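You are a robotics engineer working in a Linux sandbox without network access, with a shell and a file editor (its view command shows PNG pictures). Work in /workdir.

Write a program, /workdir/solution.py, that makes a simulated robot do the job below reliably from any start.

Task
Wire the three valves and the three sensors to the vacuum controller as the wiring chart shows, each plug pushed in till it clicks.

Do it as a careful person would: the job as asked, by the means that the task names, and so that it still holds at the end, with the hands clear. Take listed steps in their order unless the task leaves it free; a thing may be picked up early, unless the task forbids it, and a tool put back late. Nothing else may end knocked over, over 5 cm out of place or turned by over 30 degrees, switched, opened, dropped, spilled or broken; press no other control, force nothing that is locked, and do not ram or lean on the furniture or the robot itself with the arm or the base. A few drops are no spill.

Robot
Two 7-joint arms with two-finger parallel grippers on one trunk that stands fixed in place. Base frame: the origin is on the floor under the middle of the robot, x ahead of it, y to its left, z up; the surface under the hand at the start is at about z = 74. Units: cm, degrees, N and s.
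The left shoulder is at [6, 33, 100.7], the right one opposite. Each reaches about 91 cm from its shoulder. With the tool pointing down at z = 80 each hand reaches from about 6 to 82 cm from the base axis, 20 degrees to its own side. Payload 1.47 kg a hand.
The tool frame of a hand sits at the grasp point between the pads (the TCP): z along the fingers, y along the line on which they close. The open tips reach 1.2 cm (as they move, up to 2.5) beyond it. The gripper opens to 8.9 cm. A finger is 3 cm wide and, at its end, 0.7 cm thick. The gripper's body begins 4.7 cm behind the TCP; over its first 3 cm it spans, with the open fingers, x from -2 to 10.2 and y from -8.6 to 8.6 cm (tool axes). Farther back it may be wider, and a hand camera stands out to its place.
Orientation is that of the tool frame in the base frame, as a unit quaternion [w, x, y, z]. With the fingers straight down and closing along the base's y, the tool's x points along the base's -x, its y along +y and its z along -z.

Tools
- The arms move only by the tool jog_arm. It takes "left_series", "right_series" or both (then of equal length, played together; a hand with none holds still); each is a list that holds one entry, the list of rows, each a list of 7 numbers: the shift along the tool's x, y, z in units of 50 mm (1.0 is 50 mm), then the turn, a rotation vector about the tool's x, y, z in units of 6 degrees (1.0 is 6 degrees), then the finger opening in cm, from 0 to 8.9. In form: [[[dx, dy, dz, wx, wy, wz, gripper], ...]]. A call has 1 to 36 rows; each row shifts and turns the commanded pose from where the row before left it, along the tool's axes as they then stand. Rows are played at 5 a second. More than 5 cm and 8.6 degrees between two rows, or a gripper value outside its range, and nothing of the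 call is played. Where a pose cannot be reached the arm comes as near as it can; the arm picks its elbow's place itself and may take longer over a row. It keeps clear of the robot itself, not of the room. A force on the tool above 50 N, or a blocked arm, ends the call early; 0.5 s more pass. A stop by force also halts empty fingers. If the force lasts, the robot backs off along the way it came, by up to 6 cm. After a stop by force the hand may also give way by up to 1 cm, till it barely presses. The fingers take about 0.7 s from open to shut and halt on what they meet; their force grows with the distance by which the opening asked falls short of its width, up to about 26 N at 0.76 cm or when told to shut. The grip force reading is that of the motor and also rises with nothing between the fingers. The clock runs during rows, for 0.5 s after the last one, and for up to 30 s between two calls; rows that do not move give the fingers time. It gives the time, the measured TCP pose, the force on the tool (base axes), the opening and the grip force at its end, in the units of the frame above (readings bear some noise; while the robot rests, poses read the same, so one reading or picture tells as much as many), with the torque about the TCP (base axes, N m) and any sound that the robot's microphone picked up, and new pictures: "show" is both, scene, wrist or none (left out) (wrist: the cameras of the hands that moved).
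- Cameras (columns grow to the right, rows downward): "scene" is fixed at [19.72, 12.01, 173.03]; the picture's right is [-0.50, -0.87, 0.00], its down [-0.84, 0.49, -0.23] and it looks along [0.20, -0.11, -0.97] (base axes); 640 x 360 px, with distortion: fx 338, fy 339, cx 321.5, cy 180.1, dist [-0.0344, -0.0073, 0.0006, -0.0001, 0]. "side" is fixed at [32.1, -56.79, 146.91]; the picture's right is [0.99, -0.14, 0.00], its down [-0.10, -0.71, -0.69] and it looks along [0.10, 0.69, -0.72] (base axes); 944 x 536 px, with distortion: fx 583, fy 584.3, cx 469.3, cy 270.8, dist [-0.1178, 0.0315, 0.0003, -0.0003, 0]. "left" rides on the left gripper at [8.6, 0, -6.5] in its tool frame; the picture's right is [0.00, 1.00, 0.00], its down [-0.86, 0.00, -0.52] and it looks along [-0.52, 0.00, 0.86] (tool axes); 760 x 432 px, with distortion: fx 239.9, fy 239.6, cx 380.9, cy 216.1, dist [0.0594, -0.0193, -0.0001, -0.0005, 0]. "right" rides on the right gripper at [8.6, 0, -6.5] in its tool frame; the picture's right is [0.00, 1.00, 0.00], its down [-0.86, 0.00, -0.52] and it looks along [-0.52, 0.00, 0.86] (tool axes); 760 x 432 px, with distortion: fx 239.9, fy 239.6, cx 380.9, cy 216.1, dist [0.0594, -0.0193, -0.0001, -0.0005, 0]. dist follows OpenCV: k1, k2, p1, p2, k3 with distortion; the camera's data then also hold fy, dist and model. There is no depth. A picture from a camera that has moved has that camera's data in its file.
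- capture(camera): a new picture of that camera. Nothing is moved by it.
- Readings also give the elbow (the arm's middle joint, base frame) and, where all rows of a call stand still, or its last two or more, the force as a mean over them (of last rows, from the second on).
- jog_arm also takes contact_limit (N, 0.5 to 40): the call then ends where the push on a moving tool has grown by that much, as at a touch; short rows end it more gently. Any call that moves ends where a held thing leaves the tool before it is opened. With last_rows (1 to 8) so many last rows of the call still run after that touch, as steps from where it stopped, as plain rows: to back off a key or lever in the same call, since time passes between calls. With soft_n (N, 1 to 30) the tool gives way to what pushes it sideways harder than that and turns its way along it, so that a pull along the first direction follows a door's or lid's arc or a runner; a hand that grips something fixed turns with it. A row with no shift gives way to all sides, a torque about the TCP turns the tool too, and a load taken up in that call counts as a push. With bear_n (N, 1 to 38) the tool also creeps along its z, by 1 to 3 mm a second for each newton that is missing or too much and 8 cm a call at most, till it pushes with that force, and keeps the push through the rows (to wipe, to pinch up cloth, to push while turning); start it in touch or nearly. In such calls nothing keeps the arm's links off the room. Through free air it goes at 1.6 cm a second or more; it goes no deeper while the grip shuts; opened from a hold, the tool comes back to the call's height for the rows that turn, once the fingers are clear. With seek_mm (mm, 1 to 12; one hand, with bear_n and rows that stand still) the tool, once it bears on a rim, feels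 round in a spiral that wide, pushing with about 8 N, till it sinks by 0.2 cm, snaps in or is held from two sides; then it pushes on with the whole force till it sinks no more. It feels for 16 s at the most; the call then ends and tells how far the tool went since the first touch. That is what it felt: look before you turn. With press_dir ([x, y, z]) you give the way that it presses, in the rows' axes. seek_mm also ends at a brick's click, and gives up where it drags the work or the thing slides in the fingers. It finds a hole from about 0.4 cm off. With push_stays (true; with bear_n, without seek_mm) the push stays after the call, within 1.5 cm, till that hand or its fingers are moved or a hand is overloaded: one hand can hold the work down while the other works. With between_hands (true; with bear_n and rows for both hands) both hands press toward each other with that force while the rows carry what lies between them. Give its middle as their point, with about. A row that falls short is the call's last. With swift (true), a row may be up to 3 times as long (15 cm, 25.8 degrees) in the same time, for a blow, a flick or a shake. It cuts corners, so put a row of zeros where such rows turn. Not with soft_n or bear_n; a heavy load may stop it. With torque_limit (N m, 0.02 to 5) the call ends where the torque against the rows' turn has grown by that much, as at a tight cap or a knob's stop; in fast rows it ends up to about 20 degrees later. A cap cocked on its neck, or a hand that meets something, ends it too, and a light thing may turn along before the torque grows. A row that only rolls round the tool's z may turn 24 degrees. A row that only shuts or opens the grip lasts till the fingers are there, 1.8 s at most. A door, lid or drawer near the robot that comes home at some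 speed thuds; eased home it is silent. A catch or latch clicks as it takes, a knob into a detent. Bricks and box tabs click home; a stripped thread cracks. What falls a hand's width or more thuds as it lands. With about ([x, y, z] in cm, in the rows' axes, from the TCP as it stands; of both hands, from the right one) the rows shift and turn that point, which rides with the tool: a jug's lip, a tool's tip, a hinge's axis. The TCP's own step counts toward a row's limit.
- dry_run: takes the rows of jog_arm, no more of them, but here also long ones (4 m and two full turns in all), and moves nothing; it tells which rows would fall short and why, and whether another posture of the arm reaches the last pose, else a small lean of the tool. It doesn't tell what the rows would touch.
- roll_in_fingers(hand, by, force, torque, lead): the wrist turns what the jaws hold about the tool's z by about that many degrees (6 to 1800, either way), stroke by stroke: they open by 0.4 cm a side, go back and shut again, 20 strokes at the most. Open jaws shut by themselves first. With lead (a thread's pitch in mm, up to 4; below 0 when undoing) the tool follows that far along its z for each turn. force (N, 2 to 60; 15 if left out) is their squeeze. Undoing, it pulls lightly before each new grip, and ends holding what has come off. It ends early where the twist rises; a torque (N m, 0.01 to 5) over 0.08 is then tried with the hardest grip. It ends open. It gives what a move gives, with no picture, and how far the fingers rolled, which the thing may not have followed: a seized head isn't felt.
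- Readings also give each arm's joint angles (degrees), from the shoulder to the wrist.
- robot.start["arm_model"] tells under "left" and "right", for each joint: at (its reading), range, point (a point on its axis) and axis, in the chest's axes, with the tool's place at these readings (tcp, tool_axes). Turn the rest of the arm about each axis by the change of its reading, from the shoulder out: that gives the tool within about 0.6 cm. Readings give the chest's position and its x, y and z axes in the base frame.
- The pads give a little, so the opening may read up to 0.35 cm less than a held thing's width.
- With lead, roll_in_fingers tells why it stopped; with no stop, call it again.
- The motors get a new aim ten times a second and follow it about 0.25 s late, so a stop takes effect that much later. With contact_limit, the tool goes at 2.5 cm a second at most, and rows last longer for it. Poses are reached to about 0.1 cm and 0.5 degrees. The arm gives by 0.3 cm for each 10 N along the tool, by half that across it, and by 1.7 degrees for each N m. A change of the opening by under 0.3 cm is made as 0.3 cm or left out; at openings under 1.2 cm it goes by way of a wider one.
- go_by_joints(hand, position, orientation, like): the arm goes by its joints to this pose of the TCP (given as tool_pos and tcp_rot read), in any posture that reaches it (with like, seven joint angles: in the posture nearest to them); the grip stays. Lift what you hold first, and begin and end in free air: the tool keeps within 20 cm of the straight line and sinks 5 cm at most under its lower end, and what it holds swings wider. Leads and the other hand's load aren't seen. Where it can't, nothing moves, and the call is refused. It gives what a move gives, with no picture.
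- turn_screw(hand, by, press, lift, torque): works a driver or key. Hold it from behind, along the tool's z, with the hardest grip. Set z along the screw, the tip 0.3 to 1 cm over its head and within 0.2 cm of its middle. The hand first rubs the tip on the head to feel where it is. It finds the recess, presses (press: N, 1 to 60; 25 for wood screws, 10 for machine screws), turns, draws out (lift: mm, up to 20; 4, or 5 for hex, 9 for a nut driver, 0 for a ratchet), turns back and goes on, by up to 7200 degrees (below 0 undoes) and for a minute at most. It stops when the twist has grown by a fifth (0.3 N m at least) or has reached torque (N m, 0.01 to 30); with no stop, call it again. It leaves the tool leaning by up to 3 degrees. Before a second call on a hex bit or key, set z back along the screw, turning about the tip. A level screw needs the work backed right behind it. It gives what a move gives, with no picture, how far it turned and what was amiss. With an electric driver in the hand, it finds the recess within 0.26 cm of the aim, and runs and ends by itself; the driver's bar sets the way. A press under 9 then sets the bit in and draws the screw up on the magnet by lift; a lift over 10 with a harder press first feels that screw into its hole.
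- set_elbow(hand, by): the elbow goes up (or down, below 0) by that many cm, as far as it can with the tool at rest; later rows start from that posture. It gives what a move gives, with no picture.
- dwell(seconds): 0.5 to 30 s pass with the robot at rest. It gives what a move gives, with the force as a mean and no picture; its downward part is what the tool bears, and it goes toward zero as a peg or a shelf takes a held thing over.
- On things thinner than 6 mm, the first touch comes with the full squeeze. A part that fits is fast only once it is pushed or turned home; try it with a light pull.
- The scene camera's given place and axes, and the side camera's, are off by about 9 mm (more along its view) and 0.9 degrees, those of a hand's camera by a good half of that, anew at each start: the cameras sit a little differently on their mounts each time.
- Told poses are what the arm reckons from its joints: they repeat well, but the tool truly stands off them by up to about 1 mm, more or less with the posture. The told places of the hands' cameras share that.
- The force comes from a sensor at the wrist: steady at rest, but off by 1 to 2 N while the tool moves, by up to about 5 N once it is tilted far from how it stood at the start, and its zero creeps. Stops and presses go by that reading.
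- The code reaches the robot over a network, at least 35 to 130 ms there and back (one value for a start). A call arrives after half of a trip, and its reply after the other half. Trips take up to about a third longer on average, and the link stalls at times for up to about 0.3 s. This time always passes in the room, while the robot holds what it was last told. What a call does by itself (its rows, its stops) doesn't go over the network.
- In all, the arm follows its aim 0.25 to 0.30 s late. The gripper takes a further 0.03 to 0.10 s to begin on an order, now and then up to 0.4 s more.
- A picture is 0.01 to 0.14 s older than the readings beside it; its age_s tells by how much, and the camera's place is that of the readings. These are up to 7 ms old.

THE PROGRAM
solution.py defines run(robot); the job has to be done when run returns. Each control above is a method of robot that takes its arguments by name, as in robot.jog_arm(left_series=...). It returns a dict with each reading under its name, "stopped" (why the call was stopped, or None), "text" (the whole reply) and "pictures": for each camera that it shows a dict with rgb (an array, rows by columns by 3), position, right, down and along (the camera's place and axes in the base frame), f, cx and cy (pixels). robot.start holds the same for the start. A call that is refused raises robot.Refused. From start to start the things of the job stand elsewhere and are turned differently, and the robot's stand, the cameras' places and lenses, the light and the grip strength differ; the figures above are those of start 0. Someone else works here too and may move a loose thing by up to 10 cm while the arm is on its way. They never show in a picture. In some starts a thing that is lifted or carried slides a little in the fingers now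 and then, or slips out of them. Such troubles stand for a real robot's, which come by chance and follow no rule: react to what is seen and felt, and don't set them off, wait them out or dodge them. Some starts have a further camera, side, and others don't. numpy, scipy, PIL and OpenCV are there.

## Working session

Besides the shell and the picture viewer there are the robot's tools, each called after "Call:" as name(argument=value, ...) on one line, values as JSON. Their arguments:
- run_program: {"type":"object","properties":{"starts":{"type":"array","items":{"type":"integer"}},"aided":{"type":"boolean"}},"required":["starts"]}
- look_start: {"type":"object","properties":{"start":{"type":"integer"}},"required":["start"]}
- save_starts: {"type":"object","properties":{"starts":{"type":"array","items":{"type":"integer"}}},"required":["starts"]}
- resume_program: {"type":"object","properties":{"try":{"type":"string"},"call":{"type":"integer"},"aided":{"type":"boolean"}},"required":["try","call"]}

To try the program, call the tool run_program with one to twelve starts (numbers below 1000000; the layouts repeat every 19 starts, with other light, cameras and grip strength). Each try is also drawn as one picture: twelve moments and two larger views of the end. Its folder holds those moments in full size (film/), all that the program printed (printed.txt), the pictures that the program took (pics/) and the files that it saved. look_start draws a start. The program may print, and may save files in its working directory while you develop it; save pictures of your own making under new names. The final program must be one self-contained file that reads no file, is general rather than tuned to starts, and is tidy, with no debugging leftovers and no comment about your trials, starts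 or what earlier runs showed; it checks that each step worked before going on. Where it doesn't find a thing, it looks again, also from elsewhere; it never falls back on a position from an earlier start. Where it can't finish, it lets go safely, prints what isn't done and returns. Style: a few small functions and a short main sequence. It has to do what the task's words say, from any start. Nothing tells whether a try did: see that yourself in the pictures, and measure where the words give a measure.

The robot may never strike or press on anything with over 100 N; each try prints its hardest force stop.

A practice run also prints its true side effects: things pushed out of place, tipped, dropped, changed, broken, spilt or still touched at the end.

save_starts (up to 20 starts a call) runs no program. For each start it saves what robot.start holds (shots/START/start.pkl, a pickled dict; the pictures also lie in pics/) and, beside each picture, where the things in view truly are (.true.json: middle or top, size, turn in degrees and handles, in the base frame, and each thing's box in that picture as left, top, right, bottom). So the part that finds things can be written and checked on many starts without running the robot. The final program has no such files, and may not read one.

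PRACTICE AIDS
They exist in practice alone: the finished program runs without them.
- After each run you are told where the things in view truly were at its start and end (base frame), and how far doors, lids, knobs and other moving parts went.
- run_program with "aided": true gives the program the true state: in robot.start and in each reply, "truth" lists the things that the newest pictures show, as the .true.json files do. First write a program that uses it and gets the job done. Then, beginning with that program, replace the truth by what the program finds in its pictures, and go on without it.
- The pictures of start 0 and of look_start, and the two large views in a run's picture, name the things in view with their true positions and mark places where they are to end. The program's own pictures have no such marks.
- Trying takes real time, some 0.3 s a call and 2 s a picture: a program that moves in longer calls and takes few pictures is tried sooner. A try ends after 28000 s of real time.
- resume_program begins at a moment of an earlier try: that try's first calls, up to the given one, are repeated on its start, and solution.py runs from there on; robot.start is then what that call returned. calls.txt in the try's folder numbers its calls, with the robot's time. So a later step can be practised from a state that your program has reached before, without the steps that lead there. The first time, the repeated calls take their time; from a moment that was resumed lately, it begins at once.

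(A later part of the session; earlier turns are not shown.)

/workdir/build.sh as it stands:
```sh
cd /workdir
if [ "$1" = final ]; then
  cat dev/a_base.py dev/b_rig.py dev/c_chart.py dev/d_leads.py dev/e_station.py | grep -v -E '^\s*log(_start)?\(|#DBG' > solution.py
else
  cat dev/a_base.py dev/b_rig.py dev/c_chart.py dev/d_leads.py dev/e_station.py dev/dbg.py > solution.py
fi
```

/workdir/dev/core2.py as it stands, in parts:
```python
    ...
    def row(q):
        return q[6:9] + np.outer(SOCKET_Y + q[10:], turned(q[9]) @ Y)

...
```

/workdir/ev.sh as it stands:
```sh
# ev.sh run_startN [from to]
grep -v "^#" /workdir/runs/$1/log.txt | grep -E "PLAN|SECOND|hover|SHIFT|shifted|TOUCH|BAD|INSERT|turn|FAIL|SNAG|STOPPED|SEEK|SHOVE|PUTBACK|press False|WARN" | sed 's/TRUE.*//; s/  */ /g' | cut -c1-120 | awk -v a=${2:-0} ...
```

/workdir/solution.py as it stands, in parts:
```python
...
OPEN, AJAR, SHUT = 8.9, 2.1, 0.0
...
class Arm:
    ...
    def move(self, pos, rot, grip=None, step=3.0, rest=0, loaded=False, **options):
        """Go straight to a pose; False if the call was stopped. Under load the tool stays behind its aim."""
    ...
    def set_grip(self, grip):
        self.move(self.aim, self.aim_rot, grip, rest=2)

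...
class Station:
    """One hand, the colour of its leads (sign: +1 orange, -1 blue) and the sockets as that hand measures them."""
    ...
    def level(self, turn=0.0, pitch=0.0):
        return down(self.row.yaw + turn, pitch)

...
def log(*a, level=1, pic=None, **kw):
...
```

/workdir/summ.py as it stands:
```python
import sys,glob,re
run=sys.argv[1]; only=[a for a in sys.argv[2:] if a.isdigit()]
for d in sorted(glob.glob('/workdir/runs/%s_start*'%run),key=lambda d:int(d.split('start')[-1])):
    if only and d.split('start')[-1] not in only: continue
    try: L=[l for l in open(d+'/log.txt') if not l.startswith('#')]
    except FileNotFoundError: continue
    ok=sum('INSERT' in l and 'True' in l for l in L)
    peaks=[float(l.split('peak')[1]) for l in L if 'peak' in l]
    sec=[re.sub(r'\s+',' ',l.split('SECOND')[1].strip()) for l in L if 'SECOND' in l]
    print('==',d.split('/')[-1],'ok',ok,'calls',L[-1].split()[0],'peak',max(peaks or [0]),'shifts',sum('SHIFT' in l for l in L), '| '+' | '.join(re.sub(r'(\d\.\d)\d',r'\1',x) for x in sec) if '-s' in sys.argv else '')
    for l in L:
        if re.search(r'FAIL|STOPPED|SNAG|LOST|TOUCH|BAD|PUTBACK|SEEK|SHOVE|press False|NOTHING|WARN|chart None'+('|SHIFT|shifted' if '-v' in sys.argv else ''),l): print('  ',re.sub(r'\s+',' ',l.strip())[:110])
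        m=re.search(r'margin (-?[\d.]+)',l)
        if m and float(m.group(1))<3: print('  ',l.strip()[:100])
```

```bash
cd /workdir; cat > dev/inject.py <<'E'

RNG = np.random.default_rng(int(time.time() * 1000) % 100000)
_carry, _mate, _press = Station.carry, Station.mate, Station.press
def carry(self, pos, rot):
    a = self.arm
    if RNG.random() < P_DROP and a.width > 1.0:
        a.move(a.pos + (pos - a.pos) * RNG.random(), a.rot, step=0.6, contact_limit=5)
        a.set_grip(2.5); a.set_grip(SHUT)
        log('INJECT DROP', (a.pos - self.row.place), a.width)
        return False
    return _carry(self, pos, rot)
def mate(self, index):
    r = RNG.random()
    self.short = r < P_SHORT
    if r > 1 - P_OFF:
        d = RNG.choice([-0.45, -0.3, 0.3, 0.45]); self.drop += d; log('INJECT OFF', d)
    return _mate(self, index)
def press(self, home, zero, shallow):
    if getattr(self, 'short', False):
        self.short = False; log('INJECT SHORT')
        a = self.arm
        a.move(home - 0.6 * self.ahead, self.level(), step=0.2, contact_limit=4)
        return a.clicked
    return _press(self, home, zero, shallow)
Station.carry, Station.mate, Station.press = carry, mate, press
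E
sh build.sh; (echo "P_DROP, P_SHORT, P_OFF = 0.09, 0.15, 0.15"; cat dev/inject.py) >> solution.py; sed -i 's/|SNAG|STOPPED/|INJECT|SNAG|STOPPED/' ev.sh; sed -i 's/FAIL|STOPPED/FAIL|INJECT|STOPPED/' summ.py
```

```text
(no output)
```

Call:
run_program(starts=[41,44,45,47,50,52], aided=true)

```text
start 41: the program ran to its end; ended at 1966 s after 897 calls; force stops 2, the hardest at 50 N; side effects: none; picture: runs/027_start41/film.png
truly, at the start (base frame, cm): orange lead middle [38.0, 3.6, 74.3]; orange plug middle [47.2, 6.1, 74.6], turned 91.0 degrees; orange plug middle [47.3, 1.5, 74.6], turned 91.0 degrees; orange lead middle [42.3, 12.2, 74.3]; orange plug middle [50.0, 17.7, 74.6], turned 112.0 degrees; orange plug middle [51.7, 13.4, 74.6], turned 112.0 degrees; orange lead middle [43.4, 29.7, 74.3]; orange plug middle [52.6, 27.4, 74.6], turned 62.0 degrees; orange plug middle [50.5, 23.4, 74.6], turned 62.0 degrees; blue lead middle [40.5, -6.7, 74.3]; blue plug middle [49.2, -2.3, 74.6], turned 103.0 degrees; blue plug middle [50.3, -6.8, 74.6], turned 103.0 degrees; blue lead middle [38.3, -14.0, 74.3]; blue plug middle [47.6, -11.4, 74.6], turned 92.0 degrees; blue plug middle [47.8, -16.0, 74.6], turned 92.0 degrees; blue lead middle [42.5, -28.3, 74.3]
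truly, at the end (base frame, cm): orange lead middle [38.1, 3.6, 74.3]; orange plug middle [47.2, 6.1, 74.7], turned 91.0 degrees; orange plug middle [47.3, 1.5, 74.7], turned 91.0 degrees; orange lead middle [45.3, 21.4, 75.3]; orange plug middle [56.8, 26.2, 77.6], turned 91.0 degrees; orange plug middle [46.3, 9.4, 74.6], turned 53.0 degrees; orange lead middle [48.2, 15.7, 76.2]; orange plug middle [56.7, 21.4, 77.6], turned 92.0 degrees; orange plug middle [56.7, 10.6, 77.5], turned 88.0 degrees; blue lead middle [48.9, -10.2, 76.3]; blue plug middle [56.9, -0.9, 77.6], turned 91.0 degrees; blue plug middle [57.0, -19.5, 77.6], turned 90.0 degrees; blue lead middle [47.8, -9.8, 76.0]; blue plug middle [56.9, -4.7, 77.6], turned 90.0 degrees; blue plug middle [56.9, -14.8, 77.6], turned 90.0 degrees; blue lead middle [48.4, -16.3, 76.4]
The valves are not wired: 3 of their 6 plugs are not in

start 44: the program ran to its end; ended at 1037 s after 528 calls; force stops 0; side effects: none; picture: runs/027_start44/film.png
truly, at the start (base frame, cm): orange lead middle [31.7, 7.1, 74.6]; orange plug middle [38.2, 14.0, 74.7], turned 122.0 degrees; orange plug middle [40.9, 9.6, 74.7], turned 119.0 degrees; orange lead middle [39.7, 18.7, 74.3]; orange plug middle [48.9, 20.8, 74.6], turned 88.0 degrees; orange plug middle [48.8, 16.2, 74.6], turned 88.0 degrees; orange lead middle [36.8, 31.1, 74.3]; orange plug middle [44.3, 36.9, 74.6], turned 114.0 degrees; orange plug middle [46.2, 32.7, 74.6], turned 114.0 degrees; blue lead middle [34.4, 7.0, 74.3]; blue plug middle [43.7, 4.6, 74.6], turned 62.0 degrees; blue plug middle [41.7, 0.5, 74.6], turned 60.0 degrees; blue lead middle [37.0, -10.3, 74.3]; blue plug middle [46.2, -7.1, 74.6], turned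 96.0 degrees; blue plug middle [46.7, -11.7, 74.6], turned 95.0 degrees; blue lead middle [38.9, -17.8, 74.3]
truly, at the end (base frame, cm): orange lead middle [43.2, 14.9, 76.2]; orange plug middle [51.8, 21.8, 77.6], turned 90.0 degrees; orange plug middle [51.7, 7.9, 77.6], turned 89.0 degrees; orange lead middle [42.9, 20.9, 75.9]; orange plug middle [51.7, 26.5, 77.6], turned 91.0 degrees; orange plug middle [51.7, 15.5, 77.6], turned 89.0 degrees; orange lead middle [44.1, 21.5, 76.7]; orange plug middle [51.7, 31.2, 77.7], turned 91.0 degrees; orange plug middle [51.7, 11.8, 77.6], turned 88.0 degrees; blue lead middle [44.0, -5.1, 76.3]; blue plug middle [51.9, 4.1, 77.6], turned 91.0 degrees; blue plug middle [52.0, -14.5, 77.6], turned 89.0 degrees; blue lead middle [42.9, -4.7, 76.0]; blue plug middle [52.0, 0.3, 77.6], turned 90.0 degrees; blue plug middle [51.9, -9.8, 77.6], turned 90.0 degrees; blue lead middle [43.4, -11.3, 76.4]

start 45: the program ran to its end; ended at 1475 s after 697 calls; force stops 0; side effects: none; picture: runs/027_start45/film.png
truly, at the start (base frame, cm): orange lead middle [46.0, 15.1, 74.3]; orange plug middle [54.7, 18.7, 74.6], turned 98.0 degrees; orange plug middle [55.4, 14.2, 74.6], turned 98.0 degrees; orange lead middle [41.6, 27.4, 74.3]; orange plug middle [50.8, 29.6, 74.6], turned 90.0 degrees; orange plug middle [50.8, 25.0, 74.6], turned 90.0 degrees; orange lead middle [42.7, 38.1, 74.3]; orange plug middle [52.2, 38.2, 74.6], turned 77.0 degrees; orange plug middle [51.2, 33.7, 74.6], turned 77.0 degrees; blue lead middle [47.2, 6.5, 74.3]; blue plug middle [56.3, 10.0, 74.6], turned 97.0 degrees; blue plug middle [56.9, 5.4, 74.6], turned 97.0 degrees; blue lead middle [38.0, -0.5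, 74.3]; blue plug middle [47.6, 1.1, 74.6], turned 86.0 degrees; blue plug middle [47.3, -3.5, 74.6], turned 86.0 degrees; blue lead middle [49.6, -18.8, 74.3]
truly, at the end (base frame, cm): orange lead middle [53.1, 19.9, 76.1]; orange plug middle [61.6, 26.8, 77.6], turned 91.0 degrees; orange plug middle [61.7, 13.0, 77.6], turned 89.0 degrees; orange lead middle [53.0, 25.9, 75.9]; orange plug middle [61.7, 31.5, 77.6], turned 90.0 degrees; orange plug middle [61.8, 20.5, 77.6], turned 90.0 degrees; orange lead middle [54.0, 26.5, 76.7]; orange plug middle [61.7, 36.2, 77.7], turned 91.0 degrees; orange plug middle [61.7, 16.8, 77.6], turned 89.0 degrees; blue lead middle [54.0, -0.4, 76.3]; blue plug middle [62.0, 9.1, 77.6], turned 91.0 degrees; blue plug middle [62.0, -9.5, 77.6], turned 90.0 degrees; blue lead middle [52.9, 0.2, 76.3]; blue plug middle [62.0, 5.3, 77.6], turned 90.0 degrees; blue plug middle [62.0, -4.8, 77.6], turned 90.0 degrees; blue lead middle [53.3, -6.3, 76.6]

start 47: the program ran to its end; ended at 798 s after 428 calls; force stops 0; side effects: none; picture: runs/027_start47/film.png
truly, at the start (base frame, cm): orange lead middle [37.0, -5.0, 74.3]; orange plug middle [46.1, -2.4, 74.6], turned 92.0 degrees; orange plug middle [46.3, -7.0, 74.6], turned 92.0 degrees; orange lead middle [37.6, 4.5, 74.3]; orange plug middle [46.1, 8.8, 74.6], turned 103.0 degrees; orange plug middle [47.1, 4.3, 74.6], turned 103.0 degrees; orange lead middle [41.7, 24.9, 74.3]; orange plug middle [50.6, 21.7, 74.6], turned 56.0 degrees; orange plug middle [48.0, 17.8, 74.6], turned 56.0 degrees; blue lead middle [39.0, -11.9, 74.3]; blue plug middle [48.7, -10.6, 74.6], turned 84.0 degrees; blue plug middle [48.2, -15.2, 74.6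], turned 84.0 degrees; blue lead middle [43.4, -19.5, 74.3]; blue plug middle [53.1, -19.2, 74.6], turned 79.0 degrees; blue plug middle [52.1, -23.7, 74.6], turned 79.0 degrees; blue lead middle [45.8, -33.7, 74.3]
truly, at the end (base frame, cm): orange lead middle [48.2, -0.1, 76.2]; orange plug middle [56.7, 6.8, 77.6], turned 91.0 degrees; orange plug middle [56.8, -7.1, 77.6], turned 90.0 degrees; orange lead middle [48.0, 6.0, 75.9]; orange plug middle [56.8, 11.5, 77.6], turned 90.0 degrees; orange plug middle [56.7, 0.5, 77.6], turned 90.0 degrees; orange lead middle [49.1, 6.5, 76.8]; orange plug middle [56.7, 16.2, 77.7], turned 91.0 degrees; orange plug middle [56.7, -3.2, 77.6], turned 89.0 degrees; blue lead middle [49.0, -20.2, 76.5]; blue plug middle [57.0, -10.9, 77.6], turned 91.0 degrees; blue plug middle [57.0, -29.5, 77.6], turned 90.0 degrees; blue lead middle [48.0, -19.9, 75.8]; blue plug middle [56.9, -14.7, 77.6], turned 90.0 degrees; blue plug middle [56.9, -24.8, 77.6], turned 90.0 degrees; blue lead middle [48.4, -26.3, 76.5]

start 50: the program ran to its end; ended at 1547 s after 731 calls; force stops 0; side effects: none; picture: runs/027_start50/film.png
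truly, at the start (base frame, cm): orange lead middle [34.6, 7.6, 74.3]; orange plug middle [43.8, 10.1, 74.6], turned 91.0 degrees; orange plug middle [43.8, 5.5, 74.6], turned 91.0 degrees; orange lead middle [30.4, 19.3, 74.3]; orange plug middle [39.4, 16.6, 74.6], turned 59.0 degrees; orange plug middle [37.2, 12.5, 74.6], turned 60.0 degrees; orange lead middle [30.2, 18.6, 74.9]; orange plug middle [35.2, 26.3, 74.6], turned -29.0 degrees; orange plug middle [38.5, 21.5, 74.6], turned -76.0 degrees; blue lead middle [33.6, -7.6, 74.5]; blue plug middle [41.4, -1.9, 74.7], turned 113.0 degrees; blue plug middle [43.1, -5.8, 74.7], turned 111.0 degrees; blue lead middle [35.0, -11.0, 74.3]; blue plug middle [44.8, -11.7, 74.6], turned 72.0 degrees; blue plug middle [43.1, -16.1, 74.6], turned 76.0 degrees; blue lead middle [28.4, -25.7, 74.3]
truly, at the end (base frame, cm): orange lead middle [42.8, 8.5, 76.0]; orange plug middle [51.7, 10.5, 77.7], turned 90.0 degrees; orange plug middle [51.8, 6.7, 77.6], turned 90.0 degrees; orange lead middle [43.1, 9.9, 76.3]; orange plug middle [51.6, 16.8, 77.5], turned 90.0 degrees; orange plug middle [51.7, 3.0, 77.6], turned 89.0 degrees; orange lead middle [43.6, 23.6, 76.5]; orange plug middle [51.7, 26.2, 77.6], turned -89.0 degrees; orange plug middle [51.7, 21.5, 77.7], turned -91.0 degrees; blue lead middle [43.9, -10.8, 77.0]; blue plug middle [52.0, -19.5, 77.6], turned -90.0 degrees; blue plug middle [51.9, -0.9, 77.6], turned -89.0 degrees; blue lead middle [42.9, -9.7, 75.9]; blue plug middle [51.9, -4.7, 77.6], turned 90.0 degrees; blue plug middle [51.9, -14.8, 77.6], turned 90.0 degrees; blue lead middle [43.4, -16.2, 76.5]

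start 52: the program ran to its end; ended at 1818 s after 821 calls; force stops 0; side effects: none; picture: runs/027_start52/film.png
truly, at the start (base frame, cm): orange lead middle [46.7, -1.4, 74.3]; orange plug middle [55.0, 3.2, 74.6], turned 105.0 degrees; orange plug middle [56.2, -1.2, 74.6], turned 105.0 degrees; orange lead middle [47.1, 13.7, 74.3]; orange plug middle [56.5, 13.1, 74.6], turned 72.0 degrees; orange plug middle [55.1, 8.7, 74.6], turned 72.0 degrees; orange lead middle [47.3, 26.1, 74.3]; orange plug middle [56.6, 27.9, 74.6], turned 87.0 degrees; orange plug middle [56.3, 23.3, 74.6], turned 87.0 degrees; blue lead middle [46.3, -8.5, 74.3]; blue plug middle [55.6, -5.4, 74.6], turned 95.0 degrees; blue plug middle [55.9, -10.0, 74.6], turned 95.0 degrees; blue lead middle [40.7, -14.5, 74.3]; blue plug middle [50.1, -16.9, 74.6], turned 62.0 degrees; blue plug middle [48.0, -21.0, 74.6], turned 62.0 degrees; blue lead middle [43.4, -25.5, 74.3]
truly, at the end (base frame, cm): orange lead middle [53.2, 5.0, 76.2]; orange plug middle [61.8, 11.8, 77.6], turned 90.0 degrees; orange plug middle [61.6, -2.0, 77.6], turned 89.0 degrees; orange lead middle [53.0, 11.0, 75.9]; orange plug middle [61.7, 16.5, 77.6], turned 90.0 degrees; orange plug middle [61.7, 5.5, 77.6], turned 89.0 degrees; orange lead middle [54.1, 11.4, 76.6]; orange plug middle [61.7, 21.2, 77.5], turned 89.0 degrees; orange plug middle [61.8, 1.7, 77.6], turned 89.0 degrees; blue lead middle [54.1, -15.1, 76.1]; blue plug middle [62.0, -5.9, 77.6], turned 91.0 degrees; blue plug middle [62.0, -24.4, 77.6], turned 89.0 degrees; blue lead middle [53.0, -15.2, 76.0]; blue plug middle [62.0, -9.7, 77.6], turned 90.0 degrees; blue plug middle [62.0, -19.8, 77.6],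 turned 90.0 degrees; blue lead middle [53.5, -21.3, 76.2]
```

```bash
cd /workdir; python3 summ.py 027 41 50 | cut -c1-100; grep " cal " runs/027_start41/log.txt; grep -v "^#" runs/027_start50/log.txt | grep -E "PLAN|SECOND|pairs|INJECT|INSERT|SHIFT|hover" | sed 's/TRUE.*//; s/  */ /g' | cut -c1-130 | head -70
```

```text
== 027_start41 ok 9 calls 894 peak 38.5 shifts 26 
   39 INJECT DROP [-7.83 21.3 6.34] 0.00
   39 carried [-3.41 11.8 4.33] [-0.3 0.1 -0.2] 0.00 CARRY STOPPED
   39 PUTBACK 0.00
   69 INJECT DROP [-15.75 19.82 1.72] 0.00
   69 LIFT STOPPED 5.27 [-0.3 0.2 -0.1] 0.00
   69 PUTBACK 0.00
   100 INJECT DROP [-15.12 19.39 1.61] 0.00
   100 LIFT STOPPED 5.16 [-0.3 -0.1 -0.1] 0.00
   100 PUTBACK 0.00
   154 INJECT OFF -0.30
   155 BADHOLD
   156 PUTBACK 1.19
   213 INJECT DROP [-20.51 24.11 0.91] 0.00
   213 LIFT STOPPED 4.46 [-0.2 0.1 0.1] 0.00
   213 PUTBACK 0.00
   259 press False [0.28 0.03 0.01] [-38.5 0.7 4. ] peak 38.50
   262 PUTBACK 0.00
   266 plugs 4 5 (([-11.02 5.23] 0) ([-10.92 0.72] 1) ([-6.54 12.44] 22) ([-7.72 16.95] 34)) WARN
   281 plugs 4 5 (([-10.94 5.42] 0) ([-6.54 12.61] 19) ([-10.81 0.89] 0) ([-8.08 16.79] 18)) WARN
   304 BADGRASP
   362 INJECT SHORT
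   365 SEEK [-0.58 0.06 0.15] [-0.6 0. -0.8] [ 1.95 2.29 -0.08] False
   408 INJECT DROP [-6.39 14.02 0.12] 0.00
   408 LIFT STOPPED 3.67 [-0.2 -0.2 0.5] 0.00
   408 PUTBACK 0.00
   487 BADHOLD
   490 INJECT DROP [-4.39 5.71 2.03] 0.00
   490 PUTBACK 0.00
   522 INJECT DROP [-4.36 5.75 3.6 ] 0.00
   522 carried [0.05 0.04 1.52] [-0.6 -0.4 -0.1] 0.00 CARRY STOPPED
   522 PUTBACK 0.00
   532 pinch [ 0. -0.06 2.58] TOUCH
   559 pinch [ 0.05 -0.01 0.26] TOUCH
   563 INJECT OFF 0.30
   572 press False [-0.95 0.08 -0.02] [-18.5 0.9 0.6] peak 18.50
   575 SEEK [-0.54 0.14 -0.38] [-0.9 -0.3 0.2] [ 0.69 -0.34 0.03] False
   580 press False [ 0.57 0.19 -0.35] [-3.1 0.8 1.5] peak 3.10
   583 PUTBACK 0.00
   644 LIFT STOPPED 2.86 [ 0.1 -0.2 0.3] 1.23
   644 PUTBACK 1.23
   649 INJECT DROP [-10.04 8.65 1.95] 0.00
   689 BADGRASP
   712 FAIL 3 of their 6 plugs are not in
   882 INJECT SHORT
   885 SEEK [-0.45 0.05 0.17] [-1.6 0.9 0.2] [-0.46 1.83 -0.32] False
== 027_start50 ok 12 calls 728 peak 26.3 shifts 16 
   63 INJECT DROP [-4.42 25.14 2.93] 0.00
   63 carried [-0.02 -0.08 0.91] [0.3 0.2 0.2] 0.00 CARRY STOPPED
   63 PUTBACK 0.00
   67   pairs ((0 1) (2 3) (4 5)) [10.02  6.39 22.  ] margin 2.11
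   146 pinch [0.16 0.17 1.46] TOUCH
   148 RISE SNAG 5.22 [-1.7 -1. 0.9]
   150 RISE SNAG 5.50 [-0.7 -0.4 -1.5]
   152 RISE SNAG 5.81 [-1.8 -0.6 -1.3]
   184 INJECT DROP [-4.38 20.53 6.17] 0.00
   184 carried [0.02 0.02 4.2 ] [0.1 0.1 0.6] 0.00 CARRY STOPPED
   184 PUTBACK 0.00
   244 pinch [-0.21 -0.3 7.48] TOUCH
   244 BADGRASP
   255 pinch [-0.29 -0.25 9.86] TOUCH
   285 INJECT OFF -0.45
   290 press False [-1.29 -0.04 -0.03] [-20. 2.8 2. ] peak 20.00
   293 SEEK [-0.79 -0.06 0.48] [0.5 0.8 0.6] [-0.46 1.15 0.92] False
   345 INJECT SHORT
   348 SEEK [0.05 0.07 0.11] [0. 0.6 0.8] [-0.92 1.15 -0.69] True
   363 INJECT OFF -0.30
   369 press False [-1.28 -0.06 0. ] [-22. 2.6 1.9] peak 22.00
   372 SEEK [-0.7 -0. 0.38] [ 0.7 -0.2 0.7] [ 0.8 1.6 -0.11] False
   552 INJECT DROP [-4.95 -9.69 6.36] 0.00
   552 carried [-0.19 -0.18 4.35] [-0.3 -0.3 0.7] 0.00 CARRY STOPPED
   552 PUTBACK 0.00
   582 INJECT DROP [ -5.44 -11.15 -0.36] 1.29
   582 LIFT STOPPED 3.19 [-0.3 -0.7 0.5] 1.29
   582 PUTBACK 1.29
   647 INJECT DROP [ -9.02 -24.45 6.4 ] 0.00
   647 carried [-4.33 0.78 4.39] [-0.9 -0.2 0.8] 0.00 CARRY STOPPED
   647 PUTBACK 0.00
   677 INJECT DROP [-12.27 -25.25 0.93] 0.00
   677 LIFT STOPPED 4.48 [-1. -0.6 0.5] 0.00
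   677 PUTBACK 0.00
   18 cal [-0.35  0.41  0.34 -0.48  0.52 -0.36 58.25  0.85 77.91  0.08] (12 8 6 6 7) 0.28 0.13
  724 cal [ 0.12  0.12  0.72  0.1   0.02 -0.19 58.18  1.02 77.49 -0.14] (9 7 6 6 6) 0.16 0.11
 23 pairs ((0 5) (1 4) (2 3)) [25. 22. -0.03] margin 3.00
 23 PLAN ((4 70 [-9. 4.] 14) (5 0 [-16. 11.] 16) (3 0 [-15. 20.] 25)) 7.33
 25 [003_hover] hover [-9.28 4.45] 1 crowding [0. 0.3 0.3] pin 0.00 
 48 INSERT 4 True time 86.80
 50 pairs ((0 5) (1 4) (2 3)) [ 3.73 25. 22. ] margin 25.27
 50 SECOND 4 [-6. 13.] 26
 52 [006_hover] hover [-5.65 12.96] 28 crowding [0.03 0.31 0.31] pin 0.00 
 63 INJECT DROP [-4.42 25.14 2.93] 0.00
 67 pairs ((0 1) (2 3) (4 5)) [10.02 6.39 22. ] margin 2.11
 67 SECOND 4 [-18. 26.] 61
 69 [008_hover] hover [-17.95 25.28] 62 crowding [0. 0.3 0.3] pin 0.00 
 69 SHIFT grip [-0.4 0. 0. ] move [-3.92 -0.04] spin 20 lift 0.60 cost 0.22
 82 pairs ((0 3) (1 2) (4 5)) [ 6.97 6.97 22. ] margin 6.34
 82 SECOND 4 [-22. 25.] 85
 84 [010_hover] hover [-21.89 25.33] 85 crowding [0.02 0.31 0.31] pin 0.00 
 107 INSERT 0 True time 222.40
 109 pairs ((0 3) (1 2)) [25. 22.] margin 3.00
 109 PLAN ((3 0 [-6. 22.] 26) (5 0 [-16. 11.] 15)) 7.56
 111 [013_hover] hover [-6.38 22.21] 48 crowding [0. 0.3 0.3] pin 0.09 
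 136 INSERT 3 True time 274.80
 138 pairs ((0 3) (1 2)) [29. 22.] margin 3.00
 138 SECOND 3 [-3. 26.] 156
 140 [016_hover] hover [-2.47 25.69] -23 crowding [236. 222.01 196.13] pin 40.24 
 140 SHIFT grip [-2.8 0. 0. ] move [-1.43 4.29] spin 0 lift 0.60 cost 8.42
 156 pairs ((0 3) (1 2)) [25. 22.] margin 7.00
 156 SECOND 3 [-2. 25.] -6
 158 [018_hover] hover [-2.5 25.56] -12 crowding [248.88 208.46 211.24] pin 76.85 
 158 SHIFT grip [-7.43 -0.1 -0.35] move [-7.14 2.86] spin 0 lift 0.60 cost 0.79
 171 pairs ((0 2) (1 3)) [25. 22.] margin 7.00
 171 SECOND 3 [-13. 33.] 58
 173 [020_hover] hover [-12.74 32.42] 59 crowding [0. 0.3 0.3] pin 0.00 
 184 INJECT DROP [-4.38 20.53 6.17] 0.00
 188 pairs ((0 2) (1 3)) [25. 22.] margin 7.00
 188 SECOND 3 [-7. 20.] -69
 190 [022_hover] hover [-6.9 20.01] -59 crowding [0. 0.3 0.3] pin 0.00 
 190 SHIFT grip [-0.4 -0. 0. ] move [-4.48 -0.34] spin 59 lift 0.60 cost 0.42
 207 pairs ((0 3) (1 2)) [25. 0.08] margin 28.92
 207 SECOND 3 [-14. 19.] -109
 209 [024_hover] hover [-13.88 18.72] -107 crowding [0. 0.3 0.3] pin 30.40 
 209 SHIFT grip [ 6.63 -3.77 -0.35] move [-0.34 -7.01] spin 59 lift 0.60 cost 1.62
 222 pairs ((0 1) (2 3)) [25. 22.] margin 3.00
 222 SECOND 3 [-14. 19.] -109
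 224 [026_hover] hover [-13.9 18.73] -106 crowding [0. 0.3 0.3] pin 0.00 
 224 SHIFT grip [-0.4 -0. 0. ] move [-3.33 1.22] spin 80 lift 0.60 cost 0.39
 237 pairs ((0 2) (1 3)) [25. 22.] margin 3.00
 237 SECOND 3 [-12. 20.] -76
 239 [028_hover] hover [-12.43 19.68] -72 crowding [0. 0.3 0.3] pin 0.00 
 248 pairs ((0 2) (1 3)) [25. 22.] margin 3.00
 248 SECOND 3 [-12. 20.] -77
 250 [030_hover] hover [-12.43 19.68] -73 crowding [0. 0.3 0.3] pin 0.00 
 250 SHIFT grip [-1.6 0. 0. ] move [ 0.3 -5.81] spin 72 lift 0.60 cost 0.74
 259 pairs ((0 2) (1 3)) [25. 22.] margin 3.00
 259 SECOND 3 [-12. 20.] -74
 261 [032_hover] hover [-12.47 19.73] -72 crowding [0. 0.3 0.3] pin 0.00 
 261 SHIFT grip [1.2 0. 0. ] move [ 2.26 -4.57] spin 71 lift 0.60 cost 1.49
 274 pairs ((0 1) (2 3)) [25. 22.] margin 3.00
 274 SECOND 3 [-12. 14.] -61
 276 [034_hover] hover [-11.65 14.32] -60 crowding [0. 0.3 0.3] pin 0.00 
 285 INJECT OFF -0.45
 300 INSERT 1 True time 655.40
 302 pairs ((0 1)) [22.] margin 77.00
 302 PLAN ((5 0 [-16. 9.] 14)) 4.55
 304 [037_hover] hover [-15.9 9.44] 25 crowding [6.3 7.27 6.02] pin 4.91 
 304 SHIFT grip [0.76 4.2 0. ] move [-2.86 1.43] spin 0 lift 0.60 cost 0.07
 317 pairs ((0 1)) [25.] margin 74.00
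 317 PLAN ((5 0 [-16. 9.] 15)) 4.09
 319 [039_hover] hover [-15.92 9.49] 28 crowding [7.15 8.34 6.49] pin 0.65 
 319 SHIFT grip [-3.2 0.05 -0.35] move [-4.29 -1.43] spin 0 lift 0.60 cost 0.21
 332 pairs ((0 1)) [25.] margin 74.00
 332 PLAN ((5 0 [-20. 8.] 14)) 1.66
```

```bash
cd /workdir; python3 recs.py 027_start50 2 1.25 2 3 5 12 15 35
```

```text
(no output)
```

View /workdir/v/z.png

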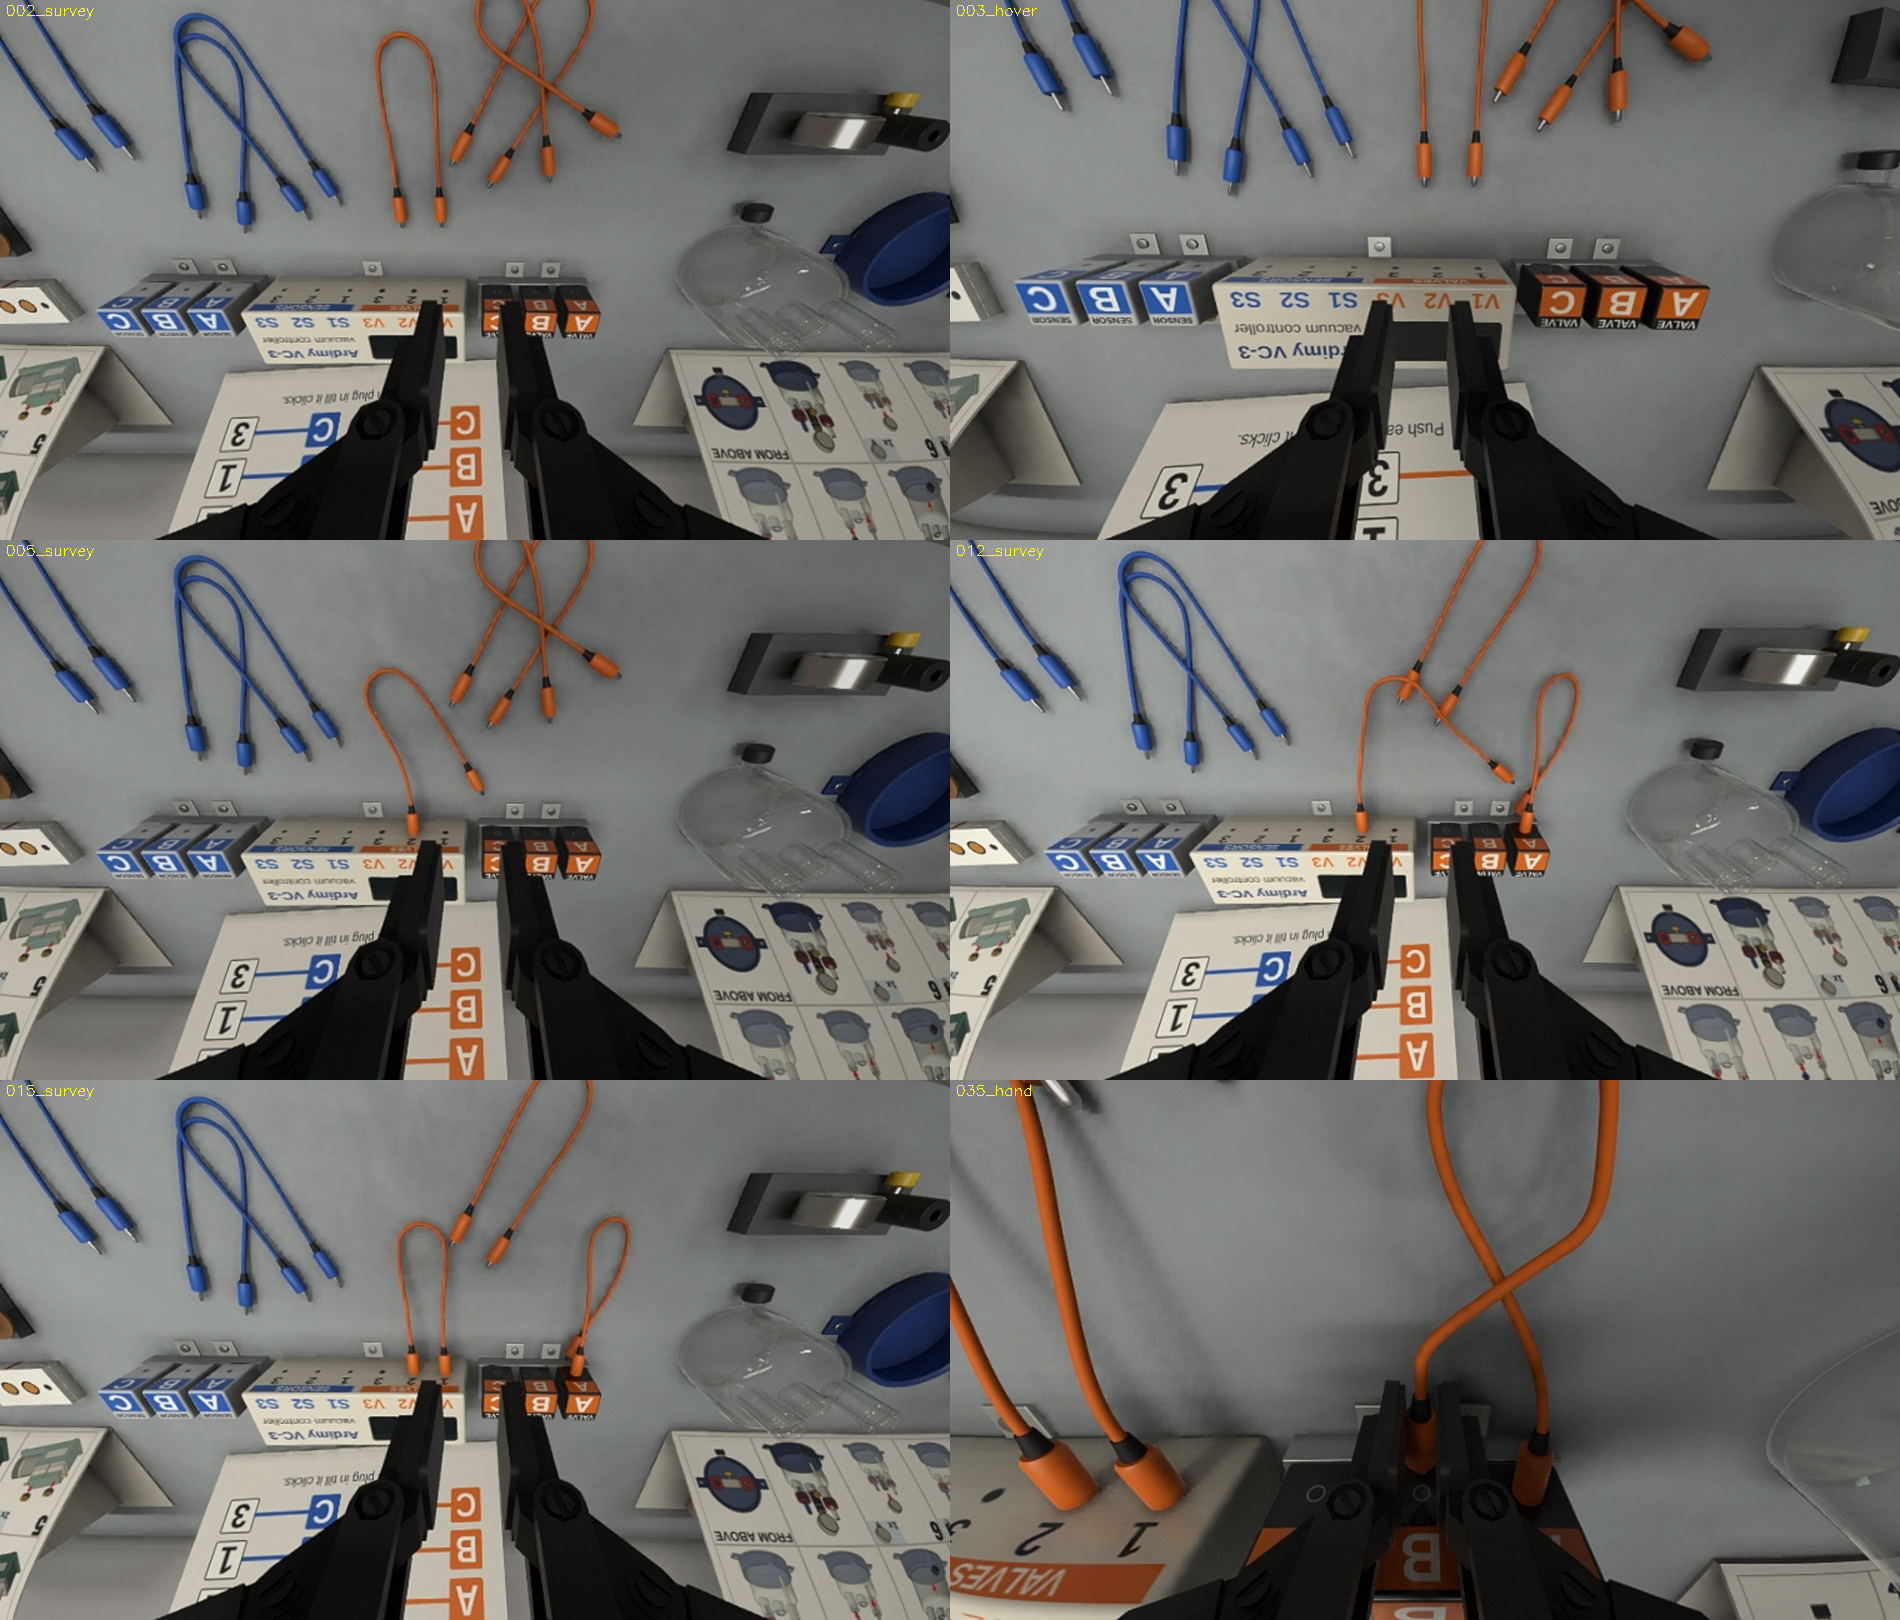

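```bash
cd /workdir; python3 recs.py 027_start50 2 2.6 crop=270,0,600,260 7 8 9 10; grep -v "^#" runs/027_start50/log.txt | grep -E "^ +(67|82|109|138) " | cut -c1-220
```

```text
   67 [007_survey] survey 1 (4) [1.] 
   67   plugs 5 5 (([-17.75  25.54] 61) ([-14.6   20.46] 13) ([-6.21 22.36] 47) ([-13.78  15.4 ] -34) ([-15.92  11.47] -29)) 
   67   pairs ((0 1) (2 3) (4 5)) [10.02  6.39 22.  ] margin 2.11
   67 SECOND 4 [-18.  26.] 61
   82 [009_survey] survey 2 (4) [1.] 
   82   plugs 5 5 (([-6.33 22.21] 49) ([-14.9   20.39] 16) ([-21.88  25.3 ] 85) ([-13.67  15.33] -34) ([-15.94  11.5 ] -30)) 
   82   pairs ((0 3) (1 2) (4 5)) [ 6.97  6.97 22.  ] margin 6.34
   82 SECOND 4 [-22.  25.] 85
  109 [012_survey] survey 0 (0 4) [1. 1.] 
  109   plugs 4 4 (([-6.27 22.28] 49) ([-13.76  15.41] -33) ([-15.88  11.49] -30) ([-2.33 25.53] 157)) 
  109   pairs ((0 3) (1 2)) [25. 22.] margin 3.00
  109 PLAN ((3 0 [-6. 22.] 26) (5 0 [-16.  11.] 15)) 7.56
  138 [015_survey] survey 0 (0 3 4) [1. 1. 1.] 
  138   plugs 3 3 (([-15.92  11.51] -29) ([-13.77  15.44] -31) ([-2.55 25.61] 156)) 
  138   pairs ((0 3) (1 2)) [29. 22.] margin 3.00
  138 SECOND 3 [-3. 26.] 156
```

View /workdir/v/z.png

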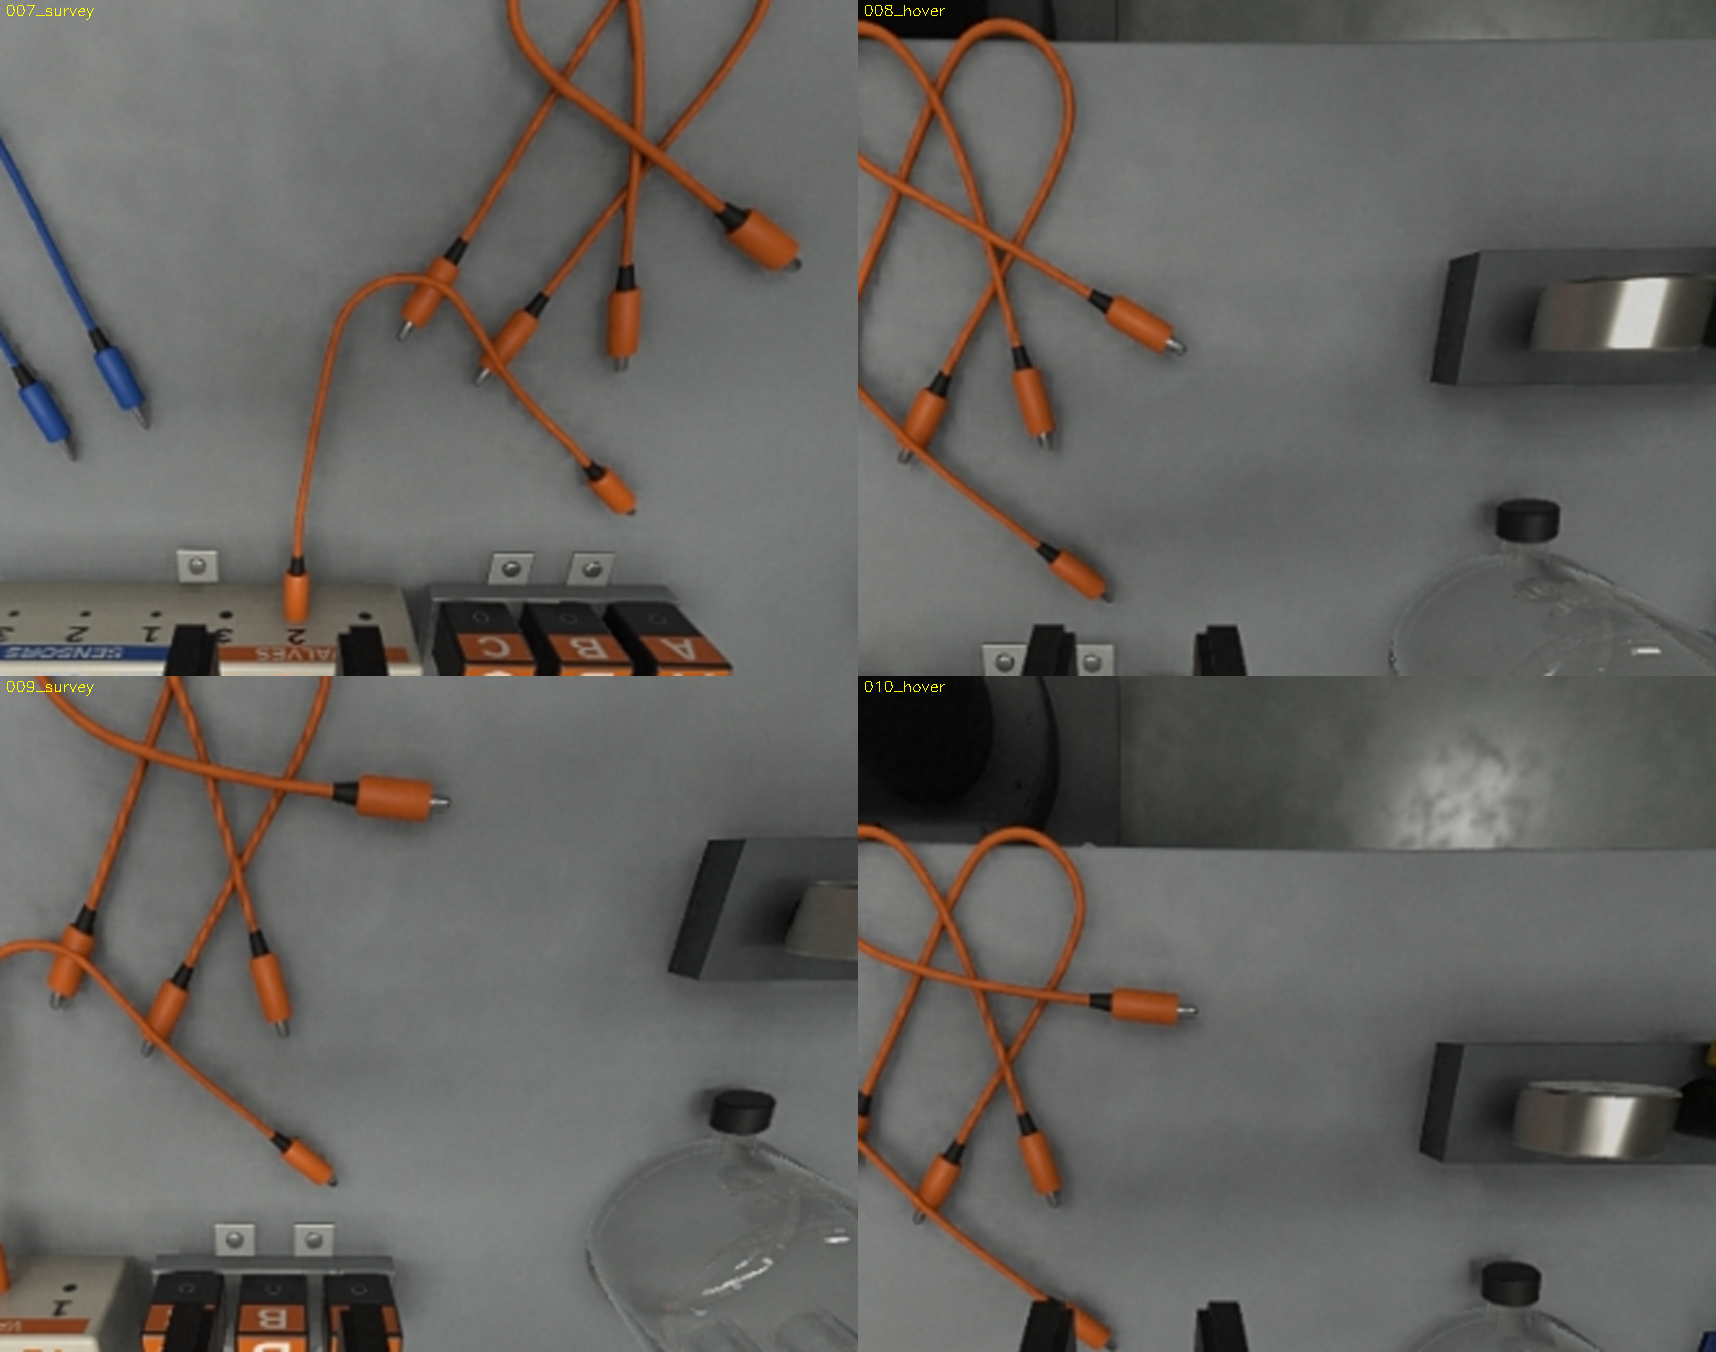

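```bash
cd /workdir; grep -v "^#" runs/027_start41/log.txt | grep -E "width|inhand|press|pinch" | head -60 | cut -c1-130; grep -B6 "passed its limit" runs/027_start41/log.txt | grep -v "plug score" | cut -c1-150 | head -40; grep -m4 hover runs/027_start41/log.txt | cut -c1-150
```

```text
   34   pinch [ 0.01 -0.01  0.02] 
   35   width 1.19 [-0.2 -0.1 -0.2]
   50   pinch [0.07 0.04 0.05] 
   51   width 1.19 [-0.4  0.   0. ]
   65   pinch [ 0.02  0.03 -0.05] 
   66   width 1.23 [ 0.   0.1 -0.1]
   81   pinch [-0.03  0.05  0.03] 
   82   width 1.19 [-0.5  0.   0.1]
   96   pinch [-0.05 -0.03 -0.1 ] 
   97   width 1.29 [-0.6 -0.3  0.4]
  111   pinch [ 0.03  0.01 -0.02] 
  112   width 1.23 [-0.2  0.1  0. ]
  126   pinch [-0.02 -0.02 -0.02] 
  127   width 1.23 [0.  0.  0.3]
  131 [016_hand] inhand -1.36 1.54 2.90 1.23 TRUE [-0.72  0.    2.3 ] yaw 90.0 tilt 90
  138   press True [-0.61  0.09 -0.03] [-7.9  0.3 -0.4] peak 6.60
  150   pinch [-0.03 -0.    0.01] 
  151   width 1.19 [-0.4  0.   0.6]
  155 [019_hand] inhand -1.48 1.44 2.92 1.19 TRUE [-0.82  0.07  2.38] yaw 90.0 tilt 90
  170   pinch [ 0.1  -0.01  0.01] 
  171   width 0.00 [-0.3 -0.7 10.1]
  182   pinch [-0.04 -0.04  0.06] 
  183   width 0.00 [-0.1  0.1  0.2]
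  194   pinch [0.04 0.08 0.03] 
  195   width 1.15 [-0.7 -0.5  1. ]
  209   pinch [ 0.03 -0.03  0.  ] 
  210   width 1.23 [-0.6  0.   0. ]
  224   pinch [ 0.03 -0.03  0.09] 
  225   width 1.15 [-0.3  0.1  0.3]
  239   pinch [-0.01  0.02  0.06] 
  240   width 1.19 [-0.2 -0.2  0.4]
  244 [032_hand] inhand -1.14 1.88 3.02 1.19 TRUE [-1.03  0.08  2.35] yaw 90.0 tilt 90
  259   press False [0.28 0.03 0.01] [-38.5   0.7   4. ] peak 38.50
  261 [033_hand] inhand 0 0 0 0.00
  273   pinch [-0.04 -0.07 -0.07] 
  274   width 1.29 [-0.2 -0.7  0.3]
  288   pinch [-0.04  0.06 -0.02] 
  289   width 1.15 [0.5 0.1 1.2]
  303   pinch [ 0.05 -0.04  0.08] 
  304   width 0.88 [-1.9 -0.2  5.5]
  315   pinch [-0.03 -0.04  0.02] 
  316   width 0.00 [-0.5 -1.4  6. ]
  327   pinch [-0.05 -0.03 -0.08] 
  328   width 0.00 [-0.6 -0.3  0.2]
  339   pinch [-0.01 -0.01  0.01] 
  340   width 1.15 [ 0.2 -0.4  2. ]
  354   pinch [ 0.05 -0.03 -0.1 ] 
  355   width 1.19 [-0.6 -0.4  0.2]
  359 [048_hand] inhand -1.26 1.82 3.08 1.19 TRUE [-0.91  0.06  2.29] yaw 90.0 tilt 90
  367   press True [-0.48  0.11  0.04] [-7.2  0.2  2. ] peak 5.40
  379   pinch [-0.1   0.04 -0.01] 
  380   width 1.19 [-0.4 -0.5 -0.2]
  384 [051_hand] inhand -1.28 1.82 3.10 1.19 TRUE [-0.9   0.08  2.32] yaw 90.0 tilt 91
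  392   press True [-0.54  0.11  0.03] [-9.4  0.4 -0.5] peak 7.30
  404   pinch [ 0.04 -0.03  0.03] 
  405   width 1.15 [-0.4 -0.3  0.2]
  419   pinch [ 0.06 -0.06  0.07] 
  420   width 0.00 [ 0.1 -0.2  7.8]
  431   pinch [-0.06 -0.02  0.01] 
  432   width 0.00 [-0.8 -0.5  0.3]
  308 SECOND 3 [-16.  27.] 91
  310 [041_hover] hover [-15.58  26.78] 90 crowding [0.  0.3 0.3] pin 0.00 TRUE [-0.03  0.17 -0.31] dyaw -0 tilt 90
  310   SHIFT grip [-0.4  0.   0. ] move [-8.81 -1.5 ] spin 37 lift 0.60 cost 0.74
# 311   turn 90.40 [-0.24  0.08  0.17] (1.59 33.21 130.08)
  315   pinch [-0.03 -0.04  0.02] 
# 316       stop: stopped in row 1 (left hand): the force on the tool passed its limit at 50 N (the readings are from after the stop); the
# 316       > stops so far: 1, the hardest at 50 N | stopped in row 1 (left hand): the force on the tool passed its limit at 50 N (the readings are fr
--
# 684   turn -26.70 [ 0.28 -0.3  -0.09] (22.50 45.29 122.21)
# 685       > stops so far: 1, the hardest at 50 N
# 686       > stops so far: 1, the hardest at 50 N
# 687       > stops so far: 1, the hardest at 50 N
# 688       > stops so far: 1, the hardest at 50 N
  688   pinch [0.04 0.02 0.04] 
# 689       stop: stopped in row 3 (left hand): the force on the tool passed its limit at 50 N (the readings are from after the stop); the
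# 689       > stops so far: 2, the hardest at 50 N | stopped in row 3 (left hand): the force on the tool passed its limit at 50 N (the readings are fr
   25 [003_hover] hover [-7.39 22.39] -28 crowding [0.  0.3 0.3] pin 0.00 TRUE [-0.39 -0.03 -0.41] dyaw 0 tilt 90
   45 [005_hover] hover [-7.07 20.78] -19 crowding [0.  0.3 0.3] pin 0.00 TRUE [-0.19  0.01 -0.31] dyaw 0 tilt 90
   60 [007_hover] hover [-15.09  19.1 ] -47 crowding [0.  0.3 0.3] pin 0.00 TRUE [-0.15 -0.08 -0.41] dyaw -1 tilt 90
   75 [009_hover] hover [-14.46  18.69] -50 crowding [0.  0.3 0.3] pin 0.00 TRUE [-0.16 -0.11 -0.31] dyaw -1 tilt 90
```

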